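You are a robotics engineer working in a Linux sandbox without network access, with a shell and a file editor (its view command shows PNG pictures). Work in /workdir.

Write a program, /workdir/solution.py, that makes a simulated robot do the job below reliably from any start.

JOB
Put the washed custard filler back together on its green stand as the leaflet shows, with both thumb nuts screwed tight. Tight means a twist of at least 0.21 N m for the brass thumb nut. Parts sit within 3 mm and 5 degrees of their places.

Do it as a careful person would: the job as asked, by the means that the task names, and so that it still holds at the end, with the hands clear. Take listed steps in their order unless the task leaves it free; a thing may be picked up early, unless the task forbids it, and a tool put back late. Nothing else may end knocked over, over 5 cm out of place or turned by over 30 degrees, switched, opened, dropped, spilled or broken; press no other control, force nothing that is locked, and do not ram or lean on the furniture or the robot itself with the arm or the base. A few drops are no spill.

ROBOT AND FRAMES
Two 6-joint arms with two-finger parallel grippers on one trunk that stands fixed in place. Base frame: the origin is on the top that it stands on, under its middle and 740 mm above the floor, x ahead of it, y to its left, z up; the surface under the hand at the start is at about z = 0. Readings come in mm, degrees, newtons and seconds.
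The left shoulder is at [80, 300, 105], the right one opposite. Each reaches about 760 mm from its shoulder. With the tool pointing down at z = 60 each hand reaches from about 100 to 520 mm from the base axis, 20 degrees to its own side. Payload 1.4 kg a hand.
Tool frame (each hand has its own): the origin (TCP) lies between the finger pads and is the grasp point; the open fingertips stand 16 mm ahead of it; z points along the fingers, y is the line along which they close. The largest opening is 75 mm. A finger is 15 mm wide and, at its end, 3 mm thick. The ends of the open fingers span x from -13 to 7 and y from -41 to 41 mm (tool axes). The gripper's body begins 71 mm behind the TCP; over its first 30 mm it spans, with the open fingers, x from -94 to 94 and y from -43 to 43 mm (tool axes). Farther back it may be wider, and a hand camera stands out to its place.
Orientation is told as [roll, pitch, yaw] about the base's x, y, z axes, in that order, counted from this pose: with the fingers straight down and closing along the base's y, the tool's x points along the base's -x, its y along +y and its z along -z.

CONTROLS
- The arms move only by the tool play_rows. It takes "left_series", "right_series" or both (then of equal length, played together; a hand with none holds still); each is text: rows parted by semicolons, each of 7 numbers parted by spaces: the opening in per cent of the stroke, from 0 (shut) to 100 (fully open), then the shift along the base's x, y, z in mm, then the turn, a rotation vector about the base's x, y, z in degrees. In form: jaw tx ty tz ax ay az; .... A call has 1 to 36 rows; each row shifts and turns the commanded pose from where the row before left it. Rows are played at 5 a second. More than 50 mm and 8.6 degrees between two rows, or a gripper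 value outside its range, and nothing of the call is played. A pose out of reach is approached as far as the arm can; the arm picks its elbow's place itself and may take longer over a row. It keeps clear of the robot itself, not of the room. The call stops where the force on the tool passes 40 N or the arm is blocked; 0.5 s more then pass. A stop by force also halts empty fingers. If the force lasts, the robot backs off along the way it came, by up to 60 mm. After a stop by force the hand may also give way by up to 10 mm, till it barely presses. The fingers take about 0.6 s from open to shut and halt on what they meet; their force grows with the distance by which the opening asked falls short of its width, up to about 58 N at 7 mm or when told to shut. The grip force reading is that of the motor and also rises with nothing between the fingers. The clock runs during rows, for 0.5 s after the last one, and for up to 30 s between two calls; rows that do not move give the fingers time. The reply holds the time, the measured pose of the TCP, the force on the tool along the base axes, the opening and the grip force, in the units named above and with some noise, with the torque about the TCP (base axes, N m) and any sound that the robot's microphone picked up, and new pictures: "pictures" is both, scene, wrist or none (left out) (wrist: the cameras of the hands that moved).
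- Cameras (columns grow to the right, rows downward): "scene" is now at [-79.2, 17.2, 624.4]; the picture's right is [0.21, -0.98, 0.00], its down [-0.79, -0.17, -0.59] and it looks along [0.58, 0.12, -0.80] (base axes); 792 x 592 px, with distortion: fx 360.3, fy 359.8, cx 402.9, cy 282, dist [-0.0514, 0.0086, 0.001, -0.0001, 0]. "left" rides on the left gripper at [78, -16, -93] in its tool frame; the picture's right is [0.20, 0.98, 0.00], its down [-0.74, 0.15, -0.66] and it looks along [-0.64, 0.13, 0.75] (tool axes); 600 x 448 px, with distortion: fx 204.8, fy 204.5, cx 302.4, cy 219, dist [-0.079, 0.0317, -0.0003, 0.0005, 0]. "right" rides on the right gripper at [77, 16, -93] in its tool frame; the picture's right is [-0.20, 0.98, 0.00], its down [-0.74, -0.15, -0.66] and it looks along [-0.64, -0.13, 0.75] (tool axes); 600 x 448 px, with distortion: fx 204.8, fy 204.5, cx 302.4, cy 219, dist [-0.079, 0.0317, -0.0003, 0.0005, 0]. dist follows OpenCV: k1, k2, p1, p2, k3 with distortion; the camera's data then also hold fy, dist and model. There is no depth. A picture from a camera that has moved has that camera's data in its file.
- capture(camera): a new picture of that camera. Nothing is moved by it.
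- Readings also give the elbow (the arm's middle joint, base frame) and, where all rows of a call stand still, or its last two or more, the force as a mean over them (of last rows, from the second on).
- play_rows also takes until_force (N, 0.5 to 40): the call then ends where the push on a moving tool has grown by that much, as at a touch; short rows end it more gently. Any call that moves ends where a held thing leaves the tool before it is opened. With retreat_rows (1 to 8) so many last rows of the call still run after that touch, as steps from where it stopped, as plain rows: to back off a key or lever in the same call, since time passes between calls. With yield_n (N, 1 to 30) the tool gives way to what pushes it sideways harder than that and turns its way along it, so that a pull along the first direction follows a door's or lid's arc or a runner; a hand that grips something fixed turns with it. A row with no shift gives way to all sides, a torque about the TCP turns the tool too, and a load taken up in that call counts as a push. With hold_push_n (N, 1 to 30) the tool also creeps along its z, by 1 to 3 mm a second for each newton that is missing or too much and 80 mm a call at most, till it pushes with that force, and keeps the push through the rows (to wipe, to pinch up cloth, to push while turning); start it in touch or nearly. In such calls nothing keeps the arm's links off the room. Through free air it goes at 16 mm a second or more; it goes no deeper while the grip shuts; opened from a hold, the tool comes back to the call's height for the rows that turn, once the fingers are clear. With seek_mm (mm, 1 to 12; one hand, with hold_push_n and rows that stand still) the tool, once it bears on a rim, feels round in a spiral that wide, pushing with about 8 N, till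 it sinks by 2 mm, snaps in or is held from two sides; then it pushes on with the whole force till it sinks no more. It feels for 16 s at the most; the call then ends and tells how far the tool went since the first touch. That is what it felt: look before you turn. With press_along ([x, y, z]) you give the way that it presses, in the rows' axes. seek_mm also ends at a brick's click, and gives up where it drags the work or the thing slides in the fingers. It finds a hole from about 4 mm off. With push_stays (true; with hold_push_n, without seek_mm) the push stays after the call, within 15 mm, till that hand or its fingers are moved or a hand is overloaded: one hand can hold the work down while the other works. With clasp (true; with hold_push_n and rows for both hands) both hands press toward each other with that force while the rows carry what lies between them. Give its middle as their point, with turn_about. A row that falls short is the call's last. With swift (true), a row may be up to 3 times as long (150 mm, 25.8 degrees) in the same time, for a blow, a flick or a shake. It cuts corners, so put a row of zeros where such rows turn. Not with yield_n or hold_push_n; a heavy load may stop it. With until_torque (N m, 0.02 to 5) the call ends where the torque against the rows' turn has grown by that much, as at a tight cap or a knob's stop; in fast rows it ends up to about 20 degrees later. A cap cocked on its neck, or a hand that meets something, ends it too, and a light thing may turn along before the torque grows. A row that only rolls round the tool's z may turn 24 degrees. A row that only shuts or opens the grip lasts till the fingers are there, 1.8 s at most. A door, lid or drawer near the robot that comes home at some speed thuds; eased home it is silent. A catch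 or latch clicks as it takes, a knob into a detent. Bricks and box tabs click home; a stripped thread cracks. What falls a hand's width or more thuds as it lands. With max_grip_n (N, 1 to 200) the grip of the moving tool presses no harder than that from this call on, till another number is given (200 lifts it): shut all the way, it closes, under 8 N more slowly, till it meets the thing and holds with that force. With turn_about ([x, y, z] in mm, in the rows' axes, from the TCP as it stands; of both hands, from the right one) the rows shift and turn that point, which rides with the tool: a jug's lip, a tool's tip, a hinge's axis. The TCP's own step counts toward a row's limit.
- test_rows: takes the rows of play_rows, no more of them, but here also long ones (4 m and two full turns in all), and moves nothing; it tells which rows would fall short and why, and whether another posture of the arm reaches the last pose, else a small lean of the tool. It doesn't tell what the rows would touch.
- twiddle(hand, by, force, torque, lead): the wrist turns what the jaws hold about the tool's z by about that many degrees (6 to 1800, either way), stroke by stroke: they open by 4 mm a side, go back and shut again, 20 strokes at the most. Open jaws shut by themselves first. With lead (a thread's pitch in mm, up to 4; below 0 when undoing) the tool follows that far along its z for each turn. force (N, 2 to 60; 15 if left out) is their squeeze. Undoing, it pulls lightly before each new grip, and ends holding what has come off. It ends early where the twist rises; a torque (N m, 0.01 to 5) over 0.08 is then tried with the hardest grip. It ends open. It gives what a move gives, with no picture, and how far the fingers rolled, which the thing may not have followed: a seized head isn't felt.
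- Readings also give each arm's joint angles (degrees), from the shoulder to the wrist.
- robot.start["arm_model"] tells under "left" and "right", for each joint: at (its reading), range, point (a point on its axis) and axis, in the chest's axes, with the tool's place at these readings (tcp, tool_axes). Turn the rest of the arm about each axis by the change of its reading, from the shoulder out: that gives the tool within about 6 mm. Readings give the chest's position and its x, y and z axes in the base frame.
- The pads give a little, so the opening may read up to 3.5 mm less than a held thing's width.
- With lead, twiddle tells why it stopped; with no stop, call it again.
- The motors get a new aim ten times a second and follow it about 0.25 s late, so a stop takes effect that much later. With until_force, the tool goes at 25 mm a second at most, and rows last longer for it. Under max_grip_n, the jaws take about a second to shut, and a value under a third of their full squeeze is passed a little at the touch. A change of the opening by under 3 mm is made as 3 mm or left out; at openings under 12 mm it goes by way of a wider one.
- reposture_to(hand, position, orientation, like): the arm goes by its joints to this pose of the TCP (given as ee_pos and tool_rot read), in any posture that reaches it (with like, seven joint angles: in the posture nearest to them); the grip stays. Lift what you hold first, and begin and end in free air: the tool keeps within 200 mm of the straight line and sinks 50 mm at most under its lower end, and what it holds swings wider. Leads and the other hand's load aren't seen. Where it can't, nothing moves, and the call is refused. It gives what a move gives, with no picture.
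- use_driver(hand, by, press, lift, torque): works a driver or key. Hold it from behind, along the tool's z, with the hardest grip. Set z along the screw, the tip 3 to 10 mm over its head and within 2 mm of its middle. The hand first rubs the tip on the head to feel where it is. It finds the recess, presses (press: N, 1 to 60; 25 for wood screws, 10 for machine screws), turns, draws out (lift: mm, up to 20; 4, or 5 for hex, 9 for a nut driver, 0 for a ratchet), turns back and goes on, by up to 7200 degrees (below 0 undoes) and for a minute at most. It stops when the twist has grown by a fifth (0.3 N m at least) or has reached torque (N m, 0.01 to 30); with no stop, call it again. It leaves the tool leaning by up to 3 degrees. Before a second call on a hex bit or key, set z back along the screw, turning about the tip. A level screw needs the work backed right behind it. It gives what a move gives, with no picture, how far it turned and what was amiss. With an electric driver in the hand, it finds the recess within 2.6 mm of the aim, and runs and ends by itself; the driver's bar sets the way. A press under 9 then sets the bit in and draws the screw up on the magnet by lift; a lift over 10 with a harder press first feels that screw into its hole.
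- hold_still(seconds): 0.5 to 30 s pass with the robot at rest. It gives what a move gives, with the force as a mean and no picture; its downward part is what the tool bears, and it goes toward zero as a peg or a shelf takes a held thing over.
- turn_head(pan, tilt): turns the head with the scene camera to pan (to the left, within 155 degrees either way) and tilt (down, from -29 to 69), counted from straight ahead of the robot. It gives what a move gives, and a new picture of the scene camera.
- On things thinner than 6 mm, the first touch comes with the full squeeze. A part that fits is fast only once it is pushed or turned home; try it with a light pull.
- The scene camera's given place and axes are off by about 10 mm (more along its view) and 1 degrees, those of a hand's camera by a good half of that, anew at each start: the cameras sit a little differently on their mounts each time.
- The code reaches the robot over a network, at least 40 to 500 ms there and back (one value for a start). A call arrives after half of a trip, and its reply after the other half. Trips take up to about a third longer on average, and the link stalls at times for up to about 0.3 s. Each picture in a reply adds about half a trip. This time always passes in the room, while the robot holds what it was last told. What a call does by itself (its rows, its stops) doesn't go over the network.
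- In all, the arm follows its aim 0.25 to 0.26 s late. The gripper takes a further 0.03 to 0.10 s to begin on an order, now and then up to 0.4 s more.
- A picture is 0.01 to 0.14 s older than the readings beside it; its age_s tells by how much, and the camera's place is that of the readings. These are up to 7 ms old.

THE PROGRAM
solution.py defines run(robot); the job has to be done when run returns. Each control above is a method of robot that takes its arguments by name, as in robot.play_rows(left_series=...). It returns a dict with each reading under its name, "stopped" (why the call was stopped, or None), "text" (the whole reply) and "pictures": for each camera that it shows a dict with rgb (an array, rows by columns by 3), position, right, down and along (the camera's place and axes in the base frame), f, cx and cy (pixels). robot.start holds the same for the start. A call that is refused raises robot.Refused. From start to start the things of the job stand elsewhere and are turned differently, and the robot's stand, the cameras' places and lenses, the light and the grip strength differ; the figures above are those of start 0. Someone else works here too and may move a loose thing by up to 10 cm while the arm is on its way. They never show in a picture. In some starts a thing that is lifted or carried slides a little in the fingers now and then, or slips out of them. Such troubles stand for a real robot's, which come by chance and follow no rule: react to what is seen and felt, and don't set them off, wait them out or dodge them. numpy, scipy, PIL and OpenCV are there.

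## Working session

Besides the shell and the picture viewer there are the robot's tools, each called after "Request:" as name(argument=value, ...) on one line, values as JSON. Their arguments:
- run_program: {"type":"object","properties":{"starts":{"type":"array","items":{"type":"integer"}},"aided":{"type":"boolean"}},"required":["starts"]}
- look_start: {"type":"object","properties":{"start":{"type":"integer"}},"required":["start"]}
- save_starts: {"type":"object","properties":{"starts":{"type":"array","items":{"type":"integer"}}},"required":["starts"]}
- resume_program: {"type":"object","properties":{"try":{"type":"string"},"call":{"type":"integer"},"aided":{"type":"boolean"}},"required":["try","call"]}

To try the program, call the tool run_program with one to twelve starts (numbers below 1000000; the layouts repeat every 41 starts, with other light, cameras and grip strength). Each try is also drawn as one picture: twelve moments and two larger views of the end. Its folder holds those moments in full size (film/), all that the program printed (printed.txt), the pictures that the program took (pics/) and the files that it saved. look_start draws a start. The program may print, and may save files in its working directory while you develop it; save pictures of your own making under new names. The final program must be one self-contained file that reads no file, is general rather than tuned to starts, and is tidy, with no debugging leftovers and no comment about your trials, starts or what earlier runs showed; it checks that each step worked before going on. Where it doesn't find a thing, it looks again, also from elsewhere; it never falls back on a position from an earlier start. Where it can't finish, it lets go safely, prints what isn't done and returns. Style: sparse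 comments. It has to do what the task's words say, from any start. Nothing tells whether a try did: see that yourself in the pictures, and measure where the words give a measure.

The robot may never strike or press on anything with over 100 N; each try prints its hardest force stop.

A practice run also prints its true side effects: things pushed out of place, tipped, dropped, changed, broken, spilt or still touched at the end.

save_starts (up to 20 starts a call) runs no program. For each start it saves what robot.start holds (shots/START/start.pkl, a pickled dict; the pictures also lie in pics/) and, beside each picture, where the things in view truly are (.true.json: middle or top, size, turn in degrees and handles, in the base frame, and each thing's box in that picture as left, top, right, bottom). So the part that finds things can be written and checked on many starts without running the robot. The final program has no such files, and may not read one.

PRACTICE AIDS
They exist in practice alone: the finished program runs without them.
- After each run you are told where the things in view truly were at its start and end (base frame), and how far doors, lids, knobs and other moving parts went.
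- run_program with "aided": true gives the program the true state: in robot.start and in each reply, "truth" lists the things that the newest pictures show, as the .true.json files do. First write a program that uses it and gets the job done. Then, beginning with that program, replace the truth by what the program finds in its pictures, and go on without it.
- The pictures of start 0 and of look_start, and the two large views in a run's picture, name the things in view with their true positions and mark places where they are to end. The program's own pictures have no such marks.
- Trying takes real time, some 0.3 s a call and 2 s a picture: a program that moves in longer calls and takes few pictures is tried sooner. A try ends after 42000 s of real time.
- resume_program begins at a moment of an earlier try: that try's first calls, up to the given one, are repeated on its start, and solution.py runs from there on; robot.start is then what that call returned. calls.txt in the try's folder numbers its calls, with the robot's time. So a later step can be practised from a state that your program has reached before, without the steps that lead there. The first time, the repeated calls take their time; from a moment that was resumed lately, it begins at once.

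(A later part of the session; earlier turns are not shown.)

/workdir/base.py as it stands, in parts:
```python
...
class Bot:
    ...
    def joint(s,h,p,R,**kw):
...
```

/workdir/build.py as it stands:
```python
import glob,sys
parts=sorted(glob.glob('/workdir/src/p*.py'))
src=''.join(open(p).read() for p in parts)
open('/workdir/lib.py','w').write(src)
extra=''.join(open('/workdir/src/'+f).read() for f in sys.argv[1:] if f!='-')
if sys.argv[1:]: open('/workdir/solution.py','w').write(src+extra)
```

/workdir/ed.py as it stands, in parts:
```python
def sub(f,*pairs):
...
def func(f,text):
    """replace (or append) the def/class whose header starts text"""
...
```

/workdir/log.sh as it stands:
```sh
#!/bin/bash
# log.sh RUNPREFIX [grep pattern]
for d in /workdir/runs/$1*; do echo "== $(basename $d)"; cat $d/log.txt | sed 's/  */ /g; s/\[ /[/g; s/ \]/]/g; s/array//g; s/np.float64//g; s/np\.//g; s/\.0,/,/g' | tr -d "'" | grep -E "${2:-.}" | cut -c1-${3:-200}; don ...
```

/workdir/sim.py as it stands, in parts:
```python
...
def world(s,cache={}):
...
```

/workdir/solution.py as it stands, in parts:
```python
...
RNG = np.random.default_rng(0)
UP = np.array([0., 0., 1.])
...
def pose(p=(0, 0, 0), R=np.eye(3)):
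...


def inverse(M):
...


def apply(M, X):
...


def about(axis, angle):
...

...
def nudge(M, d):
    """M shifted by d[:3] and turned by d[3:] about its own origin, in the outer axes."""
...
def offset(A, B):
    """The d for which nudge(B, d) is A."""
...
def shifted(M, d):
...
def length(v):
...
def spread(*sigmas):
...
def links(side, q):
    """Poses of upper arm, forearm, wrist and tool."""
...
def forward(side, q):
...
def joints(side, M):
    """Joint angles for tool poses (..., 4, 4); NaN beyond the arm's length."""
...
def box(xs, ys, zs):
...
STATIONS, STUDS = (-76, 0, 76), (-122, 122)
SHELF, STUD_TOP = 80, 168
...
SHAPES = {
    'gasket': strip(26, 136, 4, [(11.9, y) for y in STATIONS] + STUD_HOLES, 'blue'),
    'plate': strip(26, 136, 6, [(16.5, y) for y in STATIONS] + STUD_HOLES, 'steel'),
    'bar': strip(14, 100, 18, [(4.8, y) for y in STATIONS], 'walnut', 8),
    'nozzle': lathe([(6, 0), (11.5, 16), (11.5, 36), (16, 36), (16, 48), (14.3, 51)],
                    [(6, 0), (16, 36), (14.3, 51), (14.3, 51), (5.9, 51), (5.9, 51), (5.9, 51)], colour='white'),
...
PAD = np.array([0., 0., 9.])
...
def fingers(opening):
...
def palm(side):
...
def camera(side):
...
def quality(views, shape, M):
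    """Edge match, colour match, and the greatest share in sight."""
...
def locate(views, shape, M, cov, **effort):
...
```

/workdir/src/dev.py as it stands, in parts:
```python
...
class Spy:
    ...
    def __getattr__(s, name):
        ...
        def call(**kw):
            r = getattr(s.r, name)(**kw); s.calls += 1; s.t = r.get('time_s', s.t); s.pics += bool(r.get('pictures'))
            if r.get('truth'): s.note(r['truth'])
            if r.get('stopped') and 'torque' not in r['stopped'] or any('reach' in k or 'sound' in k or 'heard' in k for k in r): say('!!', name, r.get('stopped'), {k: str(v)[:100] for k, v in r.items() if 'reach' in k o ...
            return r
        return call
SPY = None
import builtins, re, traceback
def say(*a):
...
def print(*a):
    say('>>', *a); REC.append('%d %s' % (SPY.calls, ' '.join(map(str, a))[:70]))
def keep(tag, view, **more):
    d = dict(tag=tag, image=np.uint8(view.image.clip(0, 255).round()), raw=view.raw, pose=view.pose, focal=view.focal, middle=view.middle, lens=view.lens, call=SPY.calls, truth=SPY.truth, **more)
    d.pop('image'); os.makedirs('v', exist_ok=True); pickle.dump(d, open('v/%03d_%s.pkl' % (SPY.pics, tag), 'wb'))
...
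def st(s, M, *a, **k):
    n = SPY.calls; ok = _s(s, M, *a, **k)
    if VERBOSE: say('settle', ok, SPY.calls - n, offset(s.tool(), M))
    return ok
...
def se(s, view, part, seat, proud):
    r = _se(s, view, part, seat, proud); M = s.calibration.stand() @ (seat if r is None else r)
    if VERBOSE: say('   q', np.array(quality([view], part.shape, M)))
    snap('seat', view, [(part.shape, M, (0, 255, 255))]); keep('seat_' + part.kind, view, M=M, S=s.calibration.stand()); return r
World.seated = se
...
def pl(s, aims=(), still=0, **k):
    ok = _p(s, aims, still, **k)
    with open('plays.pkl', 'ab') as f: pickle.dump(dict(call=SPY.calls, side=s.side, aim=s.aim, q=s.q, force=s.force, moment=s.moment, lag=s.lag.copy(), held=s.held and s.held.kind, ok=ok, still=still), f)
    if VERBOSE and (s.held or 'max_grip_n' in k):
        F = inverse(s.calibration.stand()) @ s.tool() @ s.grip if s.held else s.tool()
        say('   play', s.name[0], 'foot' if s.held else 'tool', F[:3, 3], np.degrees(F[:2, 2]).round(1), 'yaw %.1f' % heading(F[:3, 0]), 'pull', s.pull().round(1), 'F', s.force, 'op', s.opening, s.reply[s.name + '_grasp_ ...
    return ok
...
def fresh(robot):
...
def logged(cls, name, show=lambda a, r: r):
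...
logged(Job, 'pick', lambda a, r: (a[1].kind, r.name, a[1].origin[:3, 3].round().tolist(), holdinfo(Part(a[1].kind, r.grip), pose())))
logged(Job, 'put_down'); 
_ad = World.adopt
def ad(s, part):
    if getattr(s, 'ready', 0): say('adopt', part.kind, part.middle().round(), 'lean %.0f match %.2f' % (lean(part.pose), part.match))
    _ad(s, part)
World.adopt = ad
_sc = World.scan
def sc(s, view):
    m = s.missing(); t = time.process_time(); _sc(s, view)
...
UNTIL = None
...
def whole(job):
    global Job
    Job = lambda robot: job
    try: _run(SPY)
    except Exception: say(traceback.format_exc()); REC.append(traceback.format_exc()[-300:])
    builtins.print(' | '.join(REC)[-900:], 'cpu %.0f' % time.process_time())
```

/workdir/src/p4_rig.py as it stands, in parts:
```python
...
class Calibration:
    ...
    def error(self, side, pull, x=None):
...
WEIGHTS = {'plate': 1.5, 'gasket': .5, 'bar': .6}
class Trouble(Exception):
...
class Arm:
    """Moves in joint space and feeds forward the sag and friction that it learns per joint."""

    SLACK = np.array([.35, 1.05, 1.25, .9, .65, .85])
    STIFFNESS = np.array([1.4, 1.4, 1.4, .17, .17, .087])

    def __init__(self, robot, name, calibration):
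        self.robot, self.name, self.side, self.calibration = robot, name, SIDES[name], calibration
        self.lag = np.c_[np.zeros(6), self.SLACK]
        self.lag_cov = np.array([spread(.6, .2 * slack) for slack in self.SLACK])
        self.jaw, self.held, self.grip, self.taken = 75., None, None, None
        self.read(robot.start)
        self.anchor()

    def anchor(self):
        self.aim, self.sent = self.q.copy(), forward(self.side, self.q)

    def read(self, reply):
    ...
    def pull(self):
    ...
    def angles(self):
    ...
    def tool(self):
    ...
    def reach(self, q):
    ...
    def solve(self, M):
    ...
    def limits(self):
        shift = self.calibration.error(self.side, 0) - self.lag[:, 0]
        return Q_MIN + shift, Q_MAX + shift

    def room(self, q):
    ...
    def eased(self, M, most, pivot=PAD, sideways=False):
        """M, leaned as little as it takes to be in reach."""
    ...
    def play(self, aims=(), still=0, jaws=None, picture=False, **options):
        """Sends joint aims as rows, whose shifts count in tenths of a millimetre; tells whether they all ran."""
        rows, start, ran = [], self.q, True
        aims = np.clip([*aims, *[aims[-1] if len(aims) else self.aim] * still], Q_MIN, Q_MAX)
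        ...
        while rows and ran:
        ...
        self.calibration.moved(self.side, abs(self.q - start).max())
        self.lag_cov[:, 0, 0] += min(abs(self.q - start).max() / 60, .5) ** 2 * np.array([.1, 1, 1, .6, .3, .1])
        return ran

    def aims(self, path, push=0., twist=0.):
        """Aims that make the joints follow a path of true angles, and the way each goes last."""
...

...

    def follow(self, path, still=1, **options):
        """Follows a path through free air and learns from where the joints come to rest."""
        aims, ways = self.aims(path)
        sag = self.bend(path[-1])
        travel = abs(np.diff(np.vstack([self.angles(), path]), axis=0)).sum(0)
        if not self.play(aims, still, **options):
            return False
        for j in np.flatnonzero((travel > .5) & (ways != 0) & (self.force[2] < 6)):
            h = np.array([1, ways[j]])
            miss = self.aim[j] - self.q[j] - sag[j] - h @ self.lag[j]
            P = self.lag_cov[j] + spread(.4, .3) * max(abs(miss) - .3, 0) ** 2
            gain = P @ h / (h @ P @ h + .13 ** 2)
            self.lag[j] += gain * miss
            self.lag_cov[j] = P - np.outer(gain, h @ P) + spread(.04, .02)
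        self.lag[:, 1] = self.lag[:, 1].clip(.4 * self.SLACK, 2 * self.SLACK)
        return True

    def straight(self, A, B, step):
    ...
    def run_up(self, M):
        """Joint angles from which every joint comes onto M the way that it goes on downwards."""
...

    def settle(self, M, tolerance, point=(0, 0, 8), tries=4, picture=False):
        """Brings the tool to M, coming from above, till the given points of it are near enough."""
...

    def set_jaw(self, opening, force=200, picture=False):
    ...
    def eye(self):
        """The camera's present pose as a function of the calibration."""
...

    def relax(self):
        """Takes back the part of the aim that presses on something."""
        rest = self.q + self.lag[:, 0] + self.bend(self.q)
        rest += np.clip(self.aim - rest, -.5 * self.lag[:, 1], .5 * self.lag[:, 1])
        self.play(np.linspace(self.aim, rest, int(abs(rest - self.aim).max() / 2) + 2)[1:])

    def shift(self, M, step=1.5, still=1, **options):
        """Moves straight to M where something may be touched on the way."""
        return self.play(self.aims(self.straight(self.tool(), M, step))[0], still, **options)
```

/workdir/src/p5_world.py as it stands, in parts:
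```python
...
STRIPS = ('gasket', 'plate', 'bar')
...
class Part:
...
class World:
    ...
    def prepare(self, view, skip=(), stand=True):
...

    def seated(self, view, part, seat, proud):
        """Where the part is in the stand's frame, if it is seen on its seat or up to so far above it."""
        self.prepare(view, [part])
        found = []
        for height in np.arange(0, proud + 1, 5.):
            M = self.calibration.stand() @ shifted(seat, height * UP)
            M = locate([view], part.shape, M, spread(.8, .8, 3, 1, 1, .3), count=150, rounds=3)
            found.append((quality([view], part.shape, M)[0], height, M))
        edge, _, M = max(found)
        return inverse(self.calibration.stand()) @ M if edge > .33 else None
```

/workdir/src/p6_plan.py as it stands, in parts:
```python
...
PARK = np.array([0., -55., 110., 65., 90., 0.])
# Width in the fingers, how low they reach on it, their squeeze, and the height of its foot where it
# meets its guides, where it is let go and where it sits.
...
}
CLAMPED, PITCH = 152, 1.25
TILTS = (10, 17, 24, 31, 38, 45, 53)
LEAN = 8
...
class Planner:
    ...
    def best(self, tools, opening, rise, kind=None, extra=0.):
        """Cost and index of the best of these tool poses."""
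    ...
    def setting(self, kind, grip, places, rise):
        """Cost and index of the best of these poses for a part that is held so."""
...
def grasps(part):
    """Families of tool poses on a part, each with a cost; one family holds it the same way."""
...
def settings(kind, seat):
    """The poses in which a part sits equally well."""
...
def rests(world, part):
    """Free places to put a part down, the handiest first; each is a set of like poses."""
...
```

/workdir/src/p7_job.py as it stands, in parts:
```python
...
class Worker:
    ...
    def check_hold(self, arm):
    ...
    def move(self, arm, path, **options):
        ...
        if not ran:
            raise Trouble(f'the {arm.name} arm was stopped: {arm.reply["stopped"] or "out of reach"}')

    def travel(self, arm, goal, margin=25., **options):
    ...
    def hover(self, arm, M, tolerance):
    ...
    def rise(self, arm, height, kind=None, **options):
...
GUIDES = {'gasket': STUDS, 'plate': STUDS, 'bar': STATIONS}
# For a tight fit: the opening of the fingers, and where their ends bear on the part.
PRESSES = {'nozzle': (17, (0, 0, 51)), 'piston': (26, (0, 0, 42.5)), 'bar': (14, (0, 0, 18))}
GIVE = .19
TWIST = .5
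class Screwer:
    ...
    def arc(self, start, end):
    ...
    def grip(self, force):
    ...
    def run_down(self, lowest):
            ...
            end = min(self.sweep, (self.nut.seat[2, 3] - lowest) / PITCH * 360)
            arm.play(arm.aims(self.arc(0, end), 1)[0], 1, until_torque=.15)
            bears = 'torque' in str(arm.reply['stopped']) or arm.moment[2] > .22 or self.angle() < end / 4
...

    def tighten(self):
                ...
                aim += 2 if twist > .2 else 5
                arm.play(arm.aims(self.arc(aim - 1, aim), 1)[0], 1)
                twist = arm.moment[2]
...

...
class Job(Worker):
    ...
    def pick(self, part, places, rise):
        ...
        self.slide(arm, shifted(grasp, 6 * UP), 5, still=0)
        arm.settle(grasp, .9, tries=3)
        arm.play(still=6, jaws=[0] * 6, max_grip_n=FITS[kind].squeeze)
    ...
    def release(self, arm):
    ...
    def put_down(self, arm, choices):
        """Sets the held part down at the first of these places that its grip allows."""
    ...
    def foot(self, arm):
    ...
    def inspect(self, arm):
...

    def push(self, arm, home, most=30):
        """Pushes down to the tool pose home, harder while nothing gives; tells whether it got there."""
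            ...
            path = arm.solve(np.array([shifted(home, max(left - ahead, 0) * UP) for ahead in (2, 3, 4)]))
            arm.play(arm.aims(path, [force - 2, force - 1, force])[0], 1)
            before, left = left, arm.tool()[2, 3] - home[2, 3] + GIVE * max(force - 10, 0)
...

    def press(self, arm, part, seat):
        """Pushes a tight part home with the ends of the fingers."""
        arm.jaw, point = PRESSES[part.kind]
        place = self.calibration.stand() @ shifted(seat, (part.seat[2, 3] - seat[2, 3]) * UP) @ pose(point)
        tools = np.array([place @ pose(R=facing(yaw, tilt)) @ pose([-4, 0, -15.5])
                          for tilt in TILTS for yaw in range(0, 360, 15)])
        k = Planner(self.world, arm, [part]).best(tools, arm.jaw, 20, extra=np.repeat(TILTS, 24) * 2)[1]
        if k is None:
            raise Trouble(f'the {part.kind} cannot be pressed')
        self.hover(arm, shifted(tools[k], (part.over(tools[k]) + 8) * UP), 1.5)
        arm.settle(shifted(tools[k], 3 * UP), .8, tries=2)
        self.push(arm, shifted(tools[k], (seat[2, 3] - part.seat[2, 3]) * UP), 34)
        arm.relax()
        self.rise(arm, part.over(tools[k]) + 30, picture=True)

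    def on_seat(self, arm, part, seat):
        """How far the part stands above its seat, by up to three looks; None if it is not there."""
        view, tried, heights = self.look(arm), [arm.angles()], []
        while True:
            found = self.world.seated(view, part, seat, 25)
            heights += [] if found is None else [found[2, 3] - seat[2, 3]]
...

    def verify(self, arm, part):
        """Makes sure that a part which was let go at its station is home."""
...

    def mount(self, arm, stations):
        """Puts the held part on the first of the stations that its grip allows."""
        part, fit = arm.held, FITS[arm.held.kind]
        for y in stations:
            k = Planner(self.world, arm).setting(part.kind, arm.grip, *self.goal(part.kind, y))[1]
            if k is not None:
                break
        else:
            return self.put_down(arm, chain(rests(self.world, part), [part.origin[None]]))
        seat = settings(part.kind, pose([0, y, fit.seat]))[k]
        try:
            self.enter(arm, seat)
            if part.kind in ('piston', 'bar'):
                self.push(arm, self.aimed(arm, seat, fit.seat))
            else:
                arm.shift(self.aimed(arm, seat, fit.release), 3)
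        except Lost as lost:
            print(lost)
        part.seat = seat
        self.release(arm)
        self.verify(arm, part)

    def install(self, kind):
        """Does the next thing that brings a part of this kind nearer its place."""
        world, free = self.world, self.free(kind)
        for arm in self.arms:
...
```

```bash
cd /workdir && ./log.sh 046_start0 "gauge F|on_seat|>>|weigh" 150 | head -60; cat acc.py sim.py t3.py all.sh
```

```text
== 046_start0
[36 150s p17] on_seat (gasket, 0, 0.3)
[54 194s p22] on_seat (nozzle, -76, 0.9)
[78 254s p28] on_seat (nozzle, 76, 1.7)
[95 297s p33] on_seat (nozzle, 0, 18.4)
[117 336s p36] on_seat (nozzle, 0, 0.7)
[135 383s p42] on_seat (valve, 76, 0.6)
[161 447s p49] on_seat (valve, 0, 1.2)
[185 508s p56] on_seat (valve, -76, 0.9)
[204 561s p61] on_seat (barrel, -76, 0.2)
[224 616s p67] on_seat (barrel, 76, 1.4)
[246 681s p74] on_seat (barrel, 0, 0.4)
[359 953s p96] >> the plate does not go in
[445 1154s p114] gauge False [0.52 0.57 0.39] jump [0. -0. 0. -0. 0. -0.] stand [313.19 48.24] -0.43
[445 1154s p114] on_seat (plate, 0, 4.4)
[445 1154s p114] >> the plate is not right down
[484 1254s p125] on_seat (plate, 0, 4.7)
[484 1254s p125] >> the plate is not right down
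[503 1296s p131] on_seat (plate, 0, 1.8)
[522 1348s p137] on_seat (nut, 122, -0.6)
[544 1408s p143] on_seat (nut, -122, -0.5)
[822 2220s p163] on_seat (piston, -76, -0.3)
[845 2279s p169] on_seat (piston, 0, -0.6)
[881 2362s p175] on_seat (piston, 76, -1.9)
[916 2449s p182] on_seat (bar, 0, 0.1)
[917 2454s p182] >> The filler is together and both nuts are tight.
import sys,glob,pickle,os
from tr import load
from lib import *
np.set_printoptions(precision=1,suppress=True,linewidth=200)
run,kind=sys.argv[1:3];a,b=(map(int,sys.argv[3:5]) if sys.argv[3:] else (0,9999))
d=glob.glob('/workdir/runs/%s*'%run)[0];ck=pickle.load(open(d+'/ck_gasket.pkl','rb'));c=Calibration();c.__dict__.update(ck['cal']);S=c.stand()
P={p['call']:p for p in load(run,'plays.pkl')};TS={};s=None
for n,p,T in load(run):
    s=next((t for t in T if 'stand' in t['name']),s);TS[n]=s
for f in sorted(glob.glob(d+'/v/*held_%s*'%kind)):
    v=pickle.load(open(f,'rb'));k=f.split('_')[-1][:-4]
    if not a<=v['call']<=b: continue
    X=apply(v['M'],SHAPES[k].centre);e=apply(inverse(S),X);s=TS[v['call']]
    ts=[t for t in v['truth'] if t['name'].endswith(k)]
    if not ts: continue
    t=min(ts,key=lambda t:length(t['centre']-X));r=S[:3,:3].T@(np.array(t['centre'])-[*s['centre'][:2],0]);p=P[v['call']]
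    print(v['call'],os.path.basename(f)[:3],k,'est',e,'true',r,'err',e-r,'up',np.degrees((inverse(S)@v['M'])[:2,2]),t['tilt'],'G' if os.path.exists(d+'/o/'+os.path.basename(f)[:3]+'_stand.jpg') else '-',(p['aim']-p['q'])/Arm.SLACK)
"""offline worlds from the saved starts"""
from off import *
from tab import things
import off
class R:
    Refused=Exception
def truth_pose(t):
    kind=t['name'].split()[-1];c=np.array(t['centre'],float);sh=SHAPES[kind]
    if kind in STRIPS:
        Rm=about(2,t['yaw']+90)
        if t['tilt']>30: Rm=Rm@about(1,t['tilt'])
    else: Rm=about(2,t['yaw'])@about(1,t['tilt'])
    return kind,pose(c-Rm@sh.centre,Rm)
def world(s,cache={}):
    r=R();r.start=pickle.load(open('/workdir/shots/%d/start.pkl'%s,'rb'));os.makedirs('/tmp/off',exist_ok=True);os.chdir('/tmp/off')
    job=fresh(r);off.VERBOSE=False;w=job.world;T=things(s) if os.chdir('/workdir') is None else 0;os.chdir('/tmp/off')
    st=[t for t in T if 'stand' in t['name']][0]
    job.calibration.origin=pose([*st['centre'][:2],0],about(2,st['yaw']+90));w.has_stand=True
    job.calibration.P[66:72,66:72]=np.eye(6)*1e-4
    view=w.scene_view(r.start['pictures']['scene']);w.gauge(view)
    for t in T:
        if t['name'].split()[-1] in FITS: w.parts.append(Part(*truth_pose(t)))
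    pl=[p for p in w.parts if p.kind=='plate'][0];d=np.round((pl.pose[:2,3]-[345,-260])/50)*50
    w.fixtures['rails']=RAILS,pose([345+d[0],-260+d[1],0]);w.parts.append(Part('rack',pose([275+d[0],350+d[1],0])))
    f='/workdir/shots/%d/extra.pkl'%s
    if not os.path.exists(f):
        w.find_leaflet(view);n=len(w.parts)
        for k in w.missing(): w.discover(view,k)
        pickle.dump((w.fixtures.get('leaflet',(0,None))[1],[(p.kind,p.pose) for p in w.parts[n:]]),open(f,'wb'));w.parts=w.parts[:n]
    L,more=pickle.load(open(f,'rb'))
    if L is not None: w.fixtures['leaflet']=LEAFLET,L
    w.parts+=[Part(*m) for m in more];w.keep_bound()
    for a in job.arms: a.q=PARK.copy();a.aim=PARK.copy()
    job.view=view
    return job
from sim import *
E4=float(os.environ.get('E4',0))
for s in map(int,sys.argv[1:]):
    t0=time.time();job=world(s);w=job.world;out=[]
    for side in (1,-1): job.calibration.x[job.calibration.block(side,0)][3]=E4
    for kind,ys in (('gasket',[0]),('nozzle',STATIONS),('valve',STATIONS),('barrel',STATIONS),('plate',[0]),('nut',STUDS),('piston',STATIONS),('bar',[0])):
      ys=list(ys);F=FITS[kind];rise=F.entry-F.release+12
      while ys:
        P=[p for p in w.parts if p.kind==kind and p.seat is None]
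        pl=lambda y:job.calibration.stand()@settings(kind,pose([0,y,F.release]))
        if P:
            C={(i,y):plan_move(w,p,pl(y),rise) for i,p in enumerate(P) for y in ys}
            perm=min(permutations(ys),key=lambda pm:sum(min(C[i,y][0],200) for i,y in zip(range(len(P)),pm)))
            i,y=min(zip(range(len(P)),perm),key=lambda k:C[k][0]);p=P[i];c,a,T=C[i,y]
            if c<np.inf:
                if kind in STRIPS or c>70 or holdinfo(p,T)[0]=='-': out.append('%s:%s%.0f(%s)'%(kind[:3],a.name[0].upper(),c,holdinfo(p,T)))
            else:
                t=time.time();r=None
                for n,stops in enumerate(rests(w,p)):
                    c,a,T=plan_move(w,p,stops,40)
                    if c<np.inf and onward(w,p,stops,pl(y),rise): r=n;break
                out.append(kind.upper()+'!' if r is None else '%s:relay%d%s(%s)'%(kind[:3],r,a.name[0].upper(),holdinfo(p,T)))
        else: p=Part(kind,pose());w.parts.append(p);y=ys[0]
        ys.remove(y);p.seat=pose([0,y,F.seat if kind!='nut' else 152])
        if kind=='nut':
            sw=max(int(plan_strokes(w,a,p,job.calibration.stand()@pose([0,y,152]))[0]) for a in job.arms)
            if sw<120: out.append('sweep%d'%sw)
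    print(s,' '.join(out),'%.0fs'%(time.time()-t0),flush=True)
#!/bin/bash
(python $1 $(seq 0 2 ${2:-40}) > /tmp/a.txt 2>&1 & python $1 $(seq 1 2 ${2:-40}) > /tmp/b.txt 2>&1; wait); sort -n -s /tmp/a.txt /tmp/b.txt
```

```bash
cd /workdir && cp -r src src_old49 && cat > /tmp/e1.py <<'E'
from ed import *
f='p4_rig.py'
sub(f,'''    """Moves in joint space and feeds forward the sag and friction that it learns per joint."""
''','''    """Moves in joint space and feeds forward the sag and friction of each joint."""
''','''.17, .17, .087])
''','''.17, .17, .087])
    # Degrees without load, and per N m of the arm's own weight.
    SAG = np.array([[0, .06, 0, .13, 0, 0], [0, .04, 0, .59, .38, 0]])
    FRICTION = np.array([[.35, .42, .27, .58, .73, .74], [0, .09, .09, 0, .49, 0]])
    CENTRES = (0, 0, 130), (120, 0, 55), (0, 0, -30), (-44, 0, -110)
''','''        self.lag = np.c_[np.zeros(6), self.SLACK]
        self.lag_cov = np.array([spread(.6, .2 * slack) for slack in self.SLACK])
''','','''        self.aim, self.sent = self.q.copy(), forward(self.side, self.q)
''','''        self.aim, self.sent, self.unsure = self.q.copy(), forward(self.side, self.q), 1.5
''','self.calibration.error(self.side, 0) - self.lag[:, 0]','self.calibration.error(self.side, 0)',
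'''        self.lag_cov[:, 0, 0] += min(abs(self.q - start).max() / 60, .5) ** 2 * np.array([.1, 1, 1, .6, .3, .1])
''','',
'''    def aims(self''','''    def lag(self, q):
        """Sag and friction of each joint in a posture."""
        heights = [sum(apply(M, X)[2] for M, X in zip(links(self.side, q + .01 * e), self.CENTRES)) for e in np.eye(7, 6)]
        torque = .981 * np.degrees(np.subtract(heights[:6], heights[6]))
        return self.SAG[0] + self.SAG[1] * torque, self.FRICTION[0] + self.FRICTION[1] * abs(torque)

    def aims(self''',
'''    def settle(self''','''    def approach(self, M):
        start, goal = self.run_up(M)
        if not self.room(goal) > -3:
            raise Trouble('a place is out of reach')
        back = np.linspace(self.angles(), start, int(abs(start - self.angles()).max() / 1.5) + 3)[1:]
        return [*back, *np.linspace(start, goal, 6)]

    def settle(self''',
'self.aims(self.straight(self.tool(), M, step))[0]','self.aims(self.straight(self.tool(), M, step))')
func(f,'''
    def aims(self, path, push=0.):
        """Aims that make the joints follow a path of true angles."""
        path = np.asarray(path)
        steps = np.diff(np.vstack([self.angles(), path]), axis=0)
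        ways = np.sign(steps) * (abs(steps) > .012)
        for k in range(1, len(ways)):
            ways[k] = np.where(ways[k], ways[k], ways[k - 1])
        sag, friction = np.swapaxes([self.lag(q) for q in path], 0, 1)
        lead = sag + friction * ways + [self.bend(*row) for row in zip(path, np.broadcast_to(push, len(path)))]
        return path - self.calibration.error(self.side, lead / self.SLACK) + lead
''')
func(f,'''
    def bend(self, q, push=0.):
        """How far the aims must lead to carry the load and push down with so many newtons."""
        point, lift = PAD, -push
        if self.held:
            point, lift = apply(self.grip, self.held.shape.centre), lift + WEIGHTS.get(self.held.kind, 0)
        if not lift:
            return np.zeros(6)
        heights = [apply(forward(self.side, q + .01 * e), point)[2] for e in np.eye(7, 6)]
        return np.degrees(np.subtract(heights[:6], heights[6])) * lift / 10 / self.STIFFNESS
''')
func(f,'''
    def follow(self, path, still=1, **options):
        """Follows a path through free air; tells whether the arm got to its end. What it misses by
        corrects the pose that the robot is believed to aim at."""
        if not self.play(self.aims(path), still, **options):
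            return False
        miss = offset(forward(self.side, self.angles()), forward(self.side, np.clip(path[-1], *self.limits())))
        if length(miss[:3]) > 10 + 6 * self.unsure:
            return False
        gain = self.unsure / (self.unsure + .8)
        sent = nudge(self.sent, gain * miss)
        if self.room(path[-1]) > 1.5 and np.isfinite(joints(self.side, sent)).all():
            self.sent, self.aim, self.unsure = sent, joints(self.side, sent), (1 - gain) * self.unsure + .003
        return True
''')
func(f,'''
    def settle(self, M, tolerance, tries=3, picture=False):
        """Brings the pads to M, coming from above, till they are near enough."""
        for _ in range(tries):
            if not self.follow(self.approach(M), picture=picture):
                raise Trouble(f'the {self.name} hand has met something')
            miss = apply(self.tool(), PAD) - apply(M, PAD)
            if length(miss[:2]) < tolerance and abs(miss[2]) < 1 + tolerance:
                break
''')
func(f,'''
    def relax(self):
        """Takes back the part of the aim that presses on something."""
        sag, friction = self.lag(self.q)
        rest = self.q + sag + self.bend(self.q)
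        rest += np.clip(self.aim - rest, -friction / 2, friction / 2)
        self.play(np.linspace(self.aim, rest, int(abs(rest - self.aim).max() / 2) + 2)[1:])
''')

f='p6_plan.py'
s=open('/workdir/src/'+f).read();a=s.index('# Width in the fingers');b=s.index('CLAMPED, PITCH')
s=s[:a]+'''# Width in the fingers, how low they reach on it, their squeeze, how far off its guides still catch it, and
# the height of its foot where it meets them, where it is let go and where it sits.
Fit = namedtuple('Fit', 'width reach squeeze catch entry release seat')
FITS = {
    'gasket': Fit(52, -3, 30, 1.2, STUD_TOP, 85, SHELF), 'nozzle': Fit(32, 37.5, 25, 4, 84, 73, 48),
    'valve': Fit(18, 24.5, 25, 3.5, 99, 88, 77.3), 'barrel': Fit(43, 38, 22, 3, 99, 84, 84),
    'plate': Fit(52, -4, 200, 1.2, STUD_TOP, 146, 146), 'nut': Fit(28, 3.5, 30, 2, STUD_TOP, 159.5, 159.5),
    'piston': Fit(16, 46, 40, 2.3, 152, 118.6, 118.6), 'bar': Fit(28, 2.5, 50, 2.3, 205.6, 188.1, 188.1),
}
'''+s[b:].replace('CLAMPED, PITCH = 152, 1.25','CLAMPED, PITCH, THREAD_END = 152, 1.25, 140')
open('/workdir/src/'+f,'w').write(s)

f='p7_job.py'
sub(f,'''# For a tight fit: the opening of the fingers, and where their ends bear on the part.
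PRESSES = {'nozzle': (17, (0, 0, 51)), 'piston': (26, (0, 0, 42.5)), 'bar': (14, (0, 0, 18))}
''','''PUSH_FITS = ('nozzle', 'piston', 'bar')
''','arm.aims(self.arc(0, end), 1)[0]','arm.aims(self.arc(0, end), 1)','arm.aims(self.arc(aim - 1, aim), 1)[0]','arm.aims(self.arc(aim - 1, aim), 1)',
'force])[0], 1)','force]), 1)','''{arm.reply["stopped"] or "out of reach"}''','''{arm.reply["stopped"] or "it fell short"}''','arm.settle(grasp, .9, tries=3)','arm.settle(grasp, 1.1)',
'''    def push(self''','''    def lower(self):
        pass

    def push(self''')
s=open('/workdir/src/'+f).read().replace('PRESSES','PUSH_FITS');open('/workdir/src/'+f,'w').write(s)
func(f,'''
    def aimed(self, arm, place, height):
        """The tool's pose that holds the part over a place on the stand with its foot at a height."""
        M = self.calibration.stand() @ shifted(place, (height - place[2, 3]) * UP) @ inverse(arm.grip)
        return arm.eased(M, LEAN + 2, arm.grip[:3, 3], arm.held.kind in STRIPS)
''')
func(f,'''
    def enter(self, arm, seat, depth=7.5):
        """Starts the held part on its guides and returns where they are. Each miss makes the places
        near it less likely, and the next try goes to the likeliest."""
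        kind = arm.held.kind
        fit, guides = FITS[kind], box([0], GUIDES.get(kind, [0]), [0])
        asides = RNG.normal(0, [1, 1, 0, 0, 0, .25], (200, 6)) * (1 + fit.catch) / 2
        asides = np.vstack([np.zeros(6), asides, -asides])
        spots = np.array([apply(nudge(seat, d), guides)[:, :2] for d in asides])
        hits, odds = np.exp(-(length(spots[:, None] - spots).max(2) / fit.catch) ** 2), np.ones(len(asides))
        place = seat
        for _ in range(14):
            over = self.aimed(arm, place, fit.entry + 5)
            path = [*arm.approach(over), *arm.straight(over, self.aimed(arm, place, fit.entry - depth), 2)]
            arm.play(arm.aims(path), 1, picture=kind in STRIPS)
            self.inspect(arm) if kind in STRIPS else self.check_hold(arm)
            at = apply(self.foot(arm), guides)
            inside, near = at[:, 2] < fit.entry - 3, length(spots - at[:, :2]) < fit.catch
            odds *= np.where((near | ~inside).all(1), 1, .15)
            if inside.all():
                return nudge(seat, odds @ asides / odds.sum())
            odds *= np.where(near.all(1), .3, 1)
            place = nudge(seat, asides[(hits @ odds).argmax()])
            self.rise(arm, fit.entry + 7 - at[:, 2].min(), kind, picture=True)
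            self.inspect(arm)
        raise Trouble(f'the {kind} does not go in')
''')
func(f,'''
    def lower(self, arm, place):
        """Lowers the held part on its guides, swaying it where it passes the threads or sticks."""
        kind, stalls = arm.held.kind, 0
        height, threaded = FITS[kind].release, GUIDES.get(kind) == STUDS
        z = self.foot(arm)[2, 3]
        while z > height + 1.5 and stalls < (5 if threaded else 2):
            if stalls or threaded and z > THREAD_END - 4:
                goal, start = max(z - 10, height - 2), RNG.uniform(0, 360)
                tools = [self.aimed(arm, shifted(place, 2.5 * np.sin(6 * np.pi * t) * about(2, start + 180 * t)[0]),
                                    z + t * (goal - z)) for t in np.linspace(0, 1, 25)[1:]]
                arm.play(arm.aims(arm.solve(np.array(tools))), 1, picture=threaded)
                self.inspect(arm) if threaded else self.check_hold(arm)
            else:
                goal = max(z - 18, height)
                arm.shift(self.aimed(arm, place, goal), 3)
            before, z = z, self.foot(arm)[2, 3]
            stalls = stalls + 1 if z > (before + goal) / 2 else 0
''')
func(f,'''
    def press(self, arm, part, seat):
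        """Grips a part that stands proud and pushes it home."""
        kind, proud = part.kind, part.seat[2, 3] - seat[2, 3]
        options = [(cost, M) for cost, tools in grasps(Part(kind, self.calibration.stand() @ seat)) for M in tools]
        costs, tools = map(np.array, zip(*options))
        arm.jaw = FITS[kind].width + 12
        k = Planner(self.world, arm, [part]).best(tools, arm.jaw, proud + 15, kind, 2 * costs)[1]
        if k is None:
            raise Trouble(f'the {kind} cannot be pressed')
        home = shifted(tools[k], 1.5 * UP)
        grasp = shifted(home, proud * UP)
        self.hover(arm, shifted(grasp, (part.over(grasp) + 10) * UP), 2)
        arm.settle(grasp, 1.)
        arm.play(still=6, jaws=[0] * 6, max_grip_n=200)
        self.push(arm, home, 36)
        arm.relax()
        arm.set_jaw(FITS[kind].width + 12)
        self.rise(arm, part.over(grasp) + proud + 15, kind, picture=True)
''')
func(f,'''
    def mount(self, arm, stations):
        """Puts the held part on the first of the stations that its grip allows."""
        part, fit = arm.held, FITS[arm.held.kind]
        for y in stations:
            k = Planner(self.world, arm).setting(part.kind, arm.grip, *self.goal(part.kind, y))[1]
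            if k is not None:
                break
        else:
            return self.put_down(arm, chain(rests(self.world, part), [part.origin[None]]))
        seat = settings(part.kind, pose([0, y, fit.seat]))[k]
        self.travel(arm, arm.solve(self.aimed(arm, seat, max(fit.entry + 14, 124))), picture=True)
        self.inspect(arm)
        try:
            place = self.enter(arm, seat)
            if part.kind in PUSH_FITS and fit.release == fit.seat:
                self.push(arm, self.aimed(arm, place, fit.seat))
            else:
                self.lower(arm, place)
        except Lost as lost:
            print(lost)
        part.seat = seat
        self.release(arm)
        self.verify(arm, part)
''')
func('p5_world.py','''
    def seated(self, view, part, seat, proud):
        """Where the part is in the stand's frame, if it is seen on its seat or up to so far above it."""
        self.prepare(view, [part])
        stand, found = self.calibration.stand(), [(0, 0, None)]
        for height in np.arange(0, proud + 1, 5.):
            M = locate([view], part.shape, stand @ shifted(seat, height * UP), spread(.8, .8, 3, 1, 1, .3),
                       count=150, rounds=3)
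            edge, colour, share = quality([view], part.shape, M)
            M = inverse(stand) @ M
            if edge > .33 and colour > .1 and M[2, 3] > seat[2, 3] - 3:
                found.append((edge + .6 * colour, len(found), M))
        return max(found)[2]
''')
sub(f,'self.world.seated(view, part, seat, 25)','self.world.seated(view, part, seat, FITS[part.kind].entry + 3 - seat[2, 3])')

f='dev.py'
sub(f,'''            r = getattr(s.r, name)(**kw);''','''            if time.time() - T0 > CAP or s.t > SIMCAP: raise RuntimeError('cap')
            r = getattr(s.r, name)(**kw);''','SPY = None\n','SPY = None; T0 = time.time(); CAP = 1500; SIMCAP = 1e9\n',
'lag=s.lag.copy(), ','foot=inverse(s.calibration.stand()) @ s.tool() @ (s.grip if s.held else pose(PAD)), ',
'call=SPY.calls, truth=SPY.truth,','call=SPY.calls, truth=SPY.truth, bodies=[(shape_key(s), M) for s, M in view.bodies],',
'def keep(tag','''def shape_key(shape):
    for k in ('STAND', 'PEDESTAL', 'RAILS', 'LEAFLET', 'LINKS[0]', 'LINKS[1]', 'LINKS[2]', 'palm(1)', 'palm(-1)', 'camera(1)', 'camera(-1)', *('SHAPES["%s"]' % k for k in SHAPES)):
        if eval(k) is shape: return k
    return 'fingers(%d)' % round(2 * (shape.high[1] - 27))
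def keep(tag''',
"    if VERBOSE: say('settle', ok, SPY.calls - n, offset(s.tool(), M))","    if VERBOSE: say('settle', SPY.calls - n, offset(s.tool(), M))",
"logged(Job, 'put_down'); ",'''logged(Job, 'put_down')
logged(Job, 'enter', lambda a, r: (a[1].held.kind, offset(r, a[2])[[0, 1, 5]].round(1))); logged(Job, 'lower', lambda a, r: a[0].foot(a[1])[:3, 3].round(1))
_fo = Arm.follow
def fo(s, path, *a, **k):
    u = s.unsure; ok = _fo(s, path, *a, **k)
    with open('follow.pkl', 'ab') as f: pickle.dump(dict(call=SPY.calls, side=s.side, miss=offset(s.tool(), s.reach(path[-1])), dq=s.angles() - path[-1], q=s.q, pull=s.pull(), n=len(path), held=s.held and s.held.kind, ok=ok, unsure=u, room=s.room(path[-1])), f)
    return ok
Arm.follow = fo''',
"    if VERBOSE: say('   q', np.array(quality([view], part.shape, M)))","    say('   q', part.kind, r is not None, np.array(quality([view], part.shape, M)))",
"M=M, S=s.calibration.stand()); return r","M=M, S=s.calibration.stand(), seat=seat); return r",
"'cpu %.0f' % time.process_time())","'cpu %.0f wall %.0f rss %d' % (time.process_time(), time.time() - T0, __import__('resource').getrusage(0).ru_maxrss / 1000))",
"REC.append(traceback.format_exc()[-300:])","REC.append(traceback.format_exc()[-120:])", "[-900:]", "[-500:]")
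E
./py /tmp/e1.py && cat > src/x0.py <<'E'

def run(robot):
    global VERBOSE, UNTIL, CAP
    VERBOSE = False; UNTIL = 'plate'; CAP = 1300
    whole(fresh(robot))
E
python build.py dev.py x0.py && python -c "
import solution" && grep -n "lag" src/p*.py | head; free -m
```

```text
src/p4_rig.py:205:    def lag(self, q):
src/p4_rig.py:218:        sag, friction = np.swapaxes([self.lag(q) for q in path], 0, 1)
src/p4_rig.py:303:        sag, friction = self.lag(self.q)
               total        used        free      shared  buff/cache   available
Mem:            3984         367        3529          13         318        3616
Swap:              0           0           0
```

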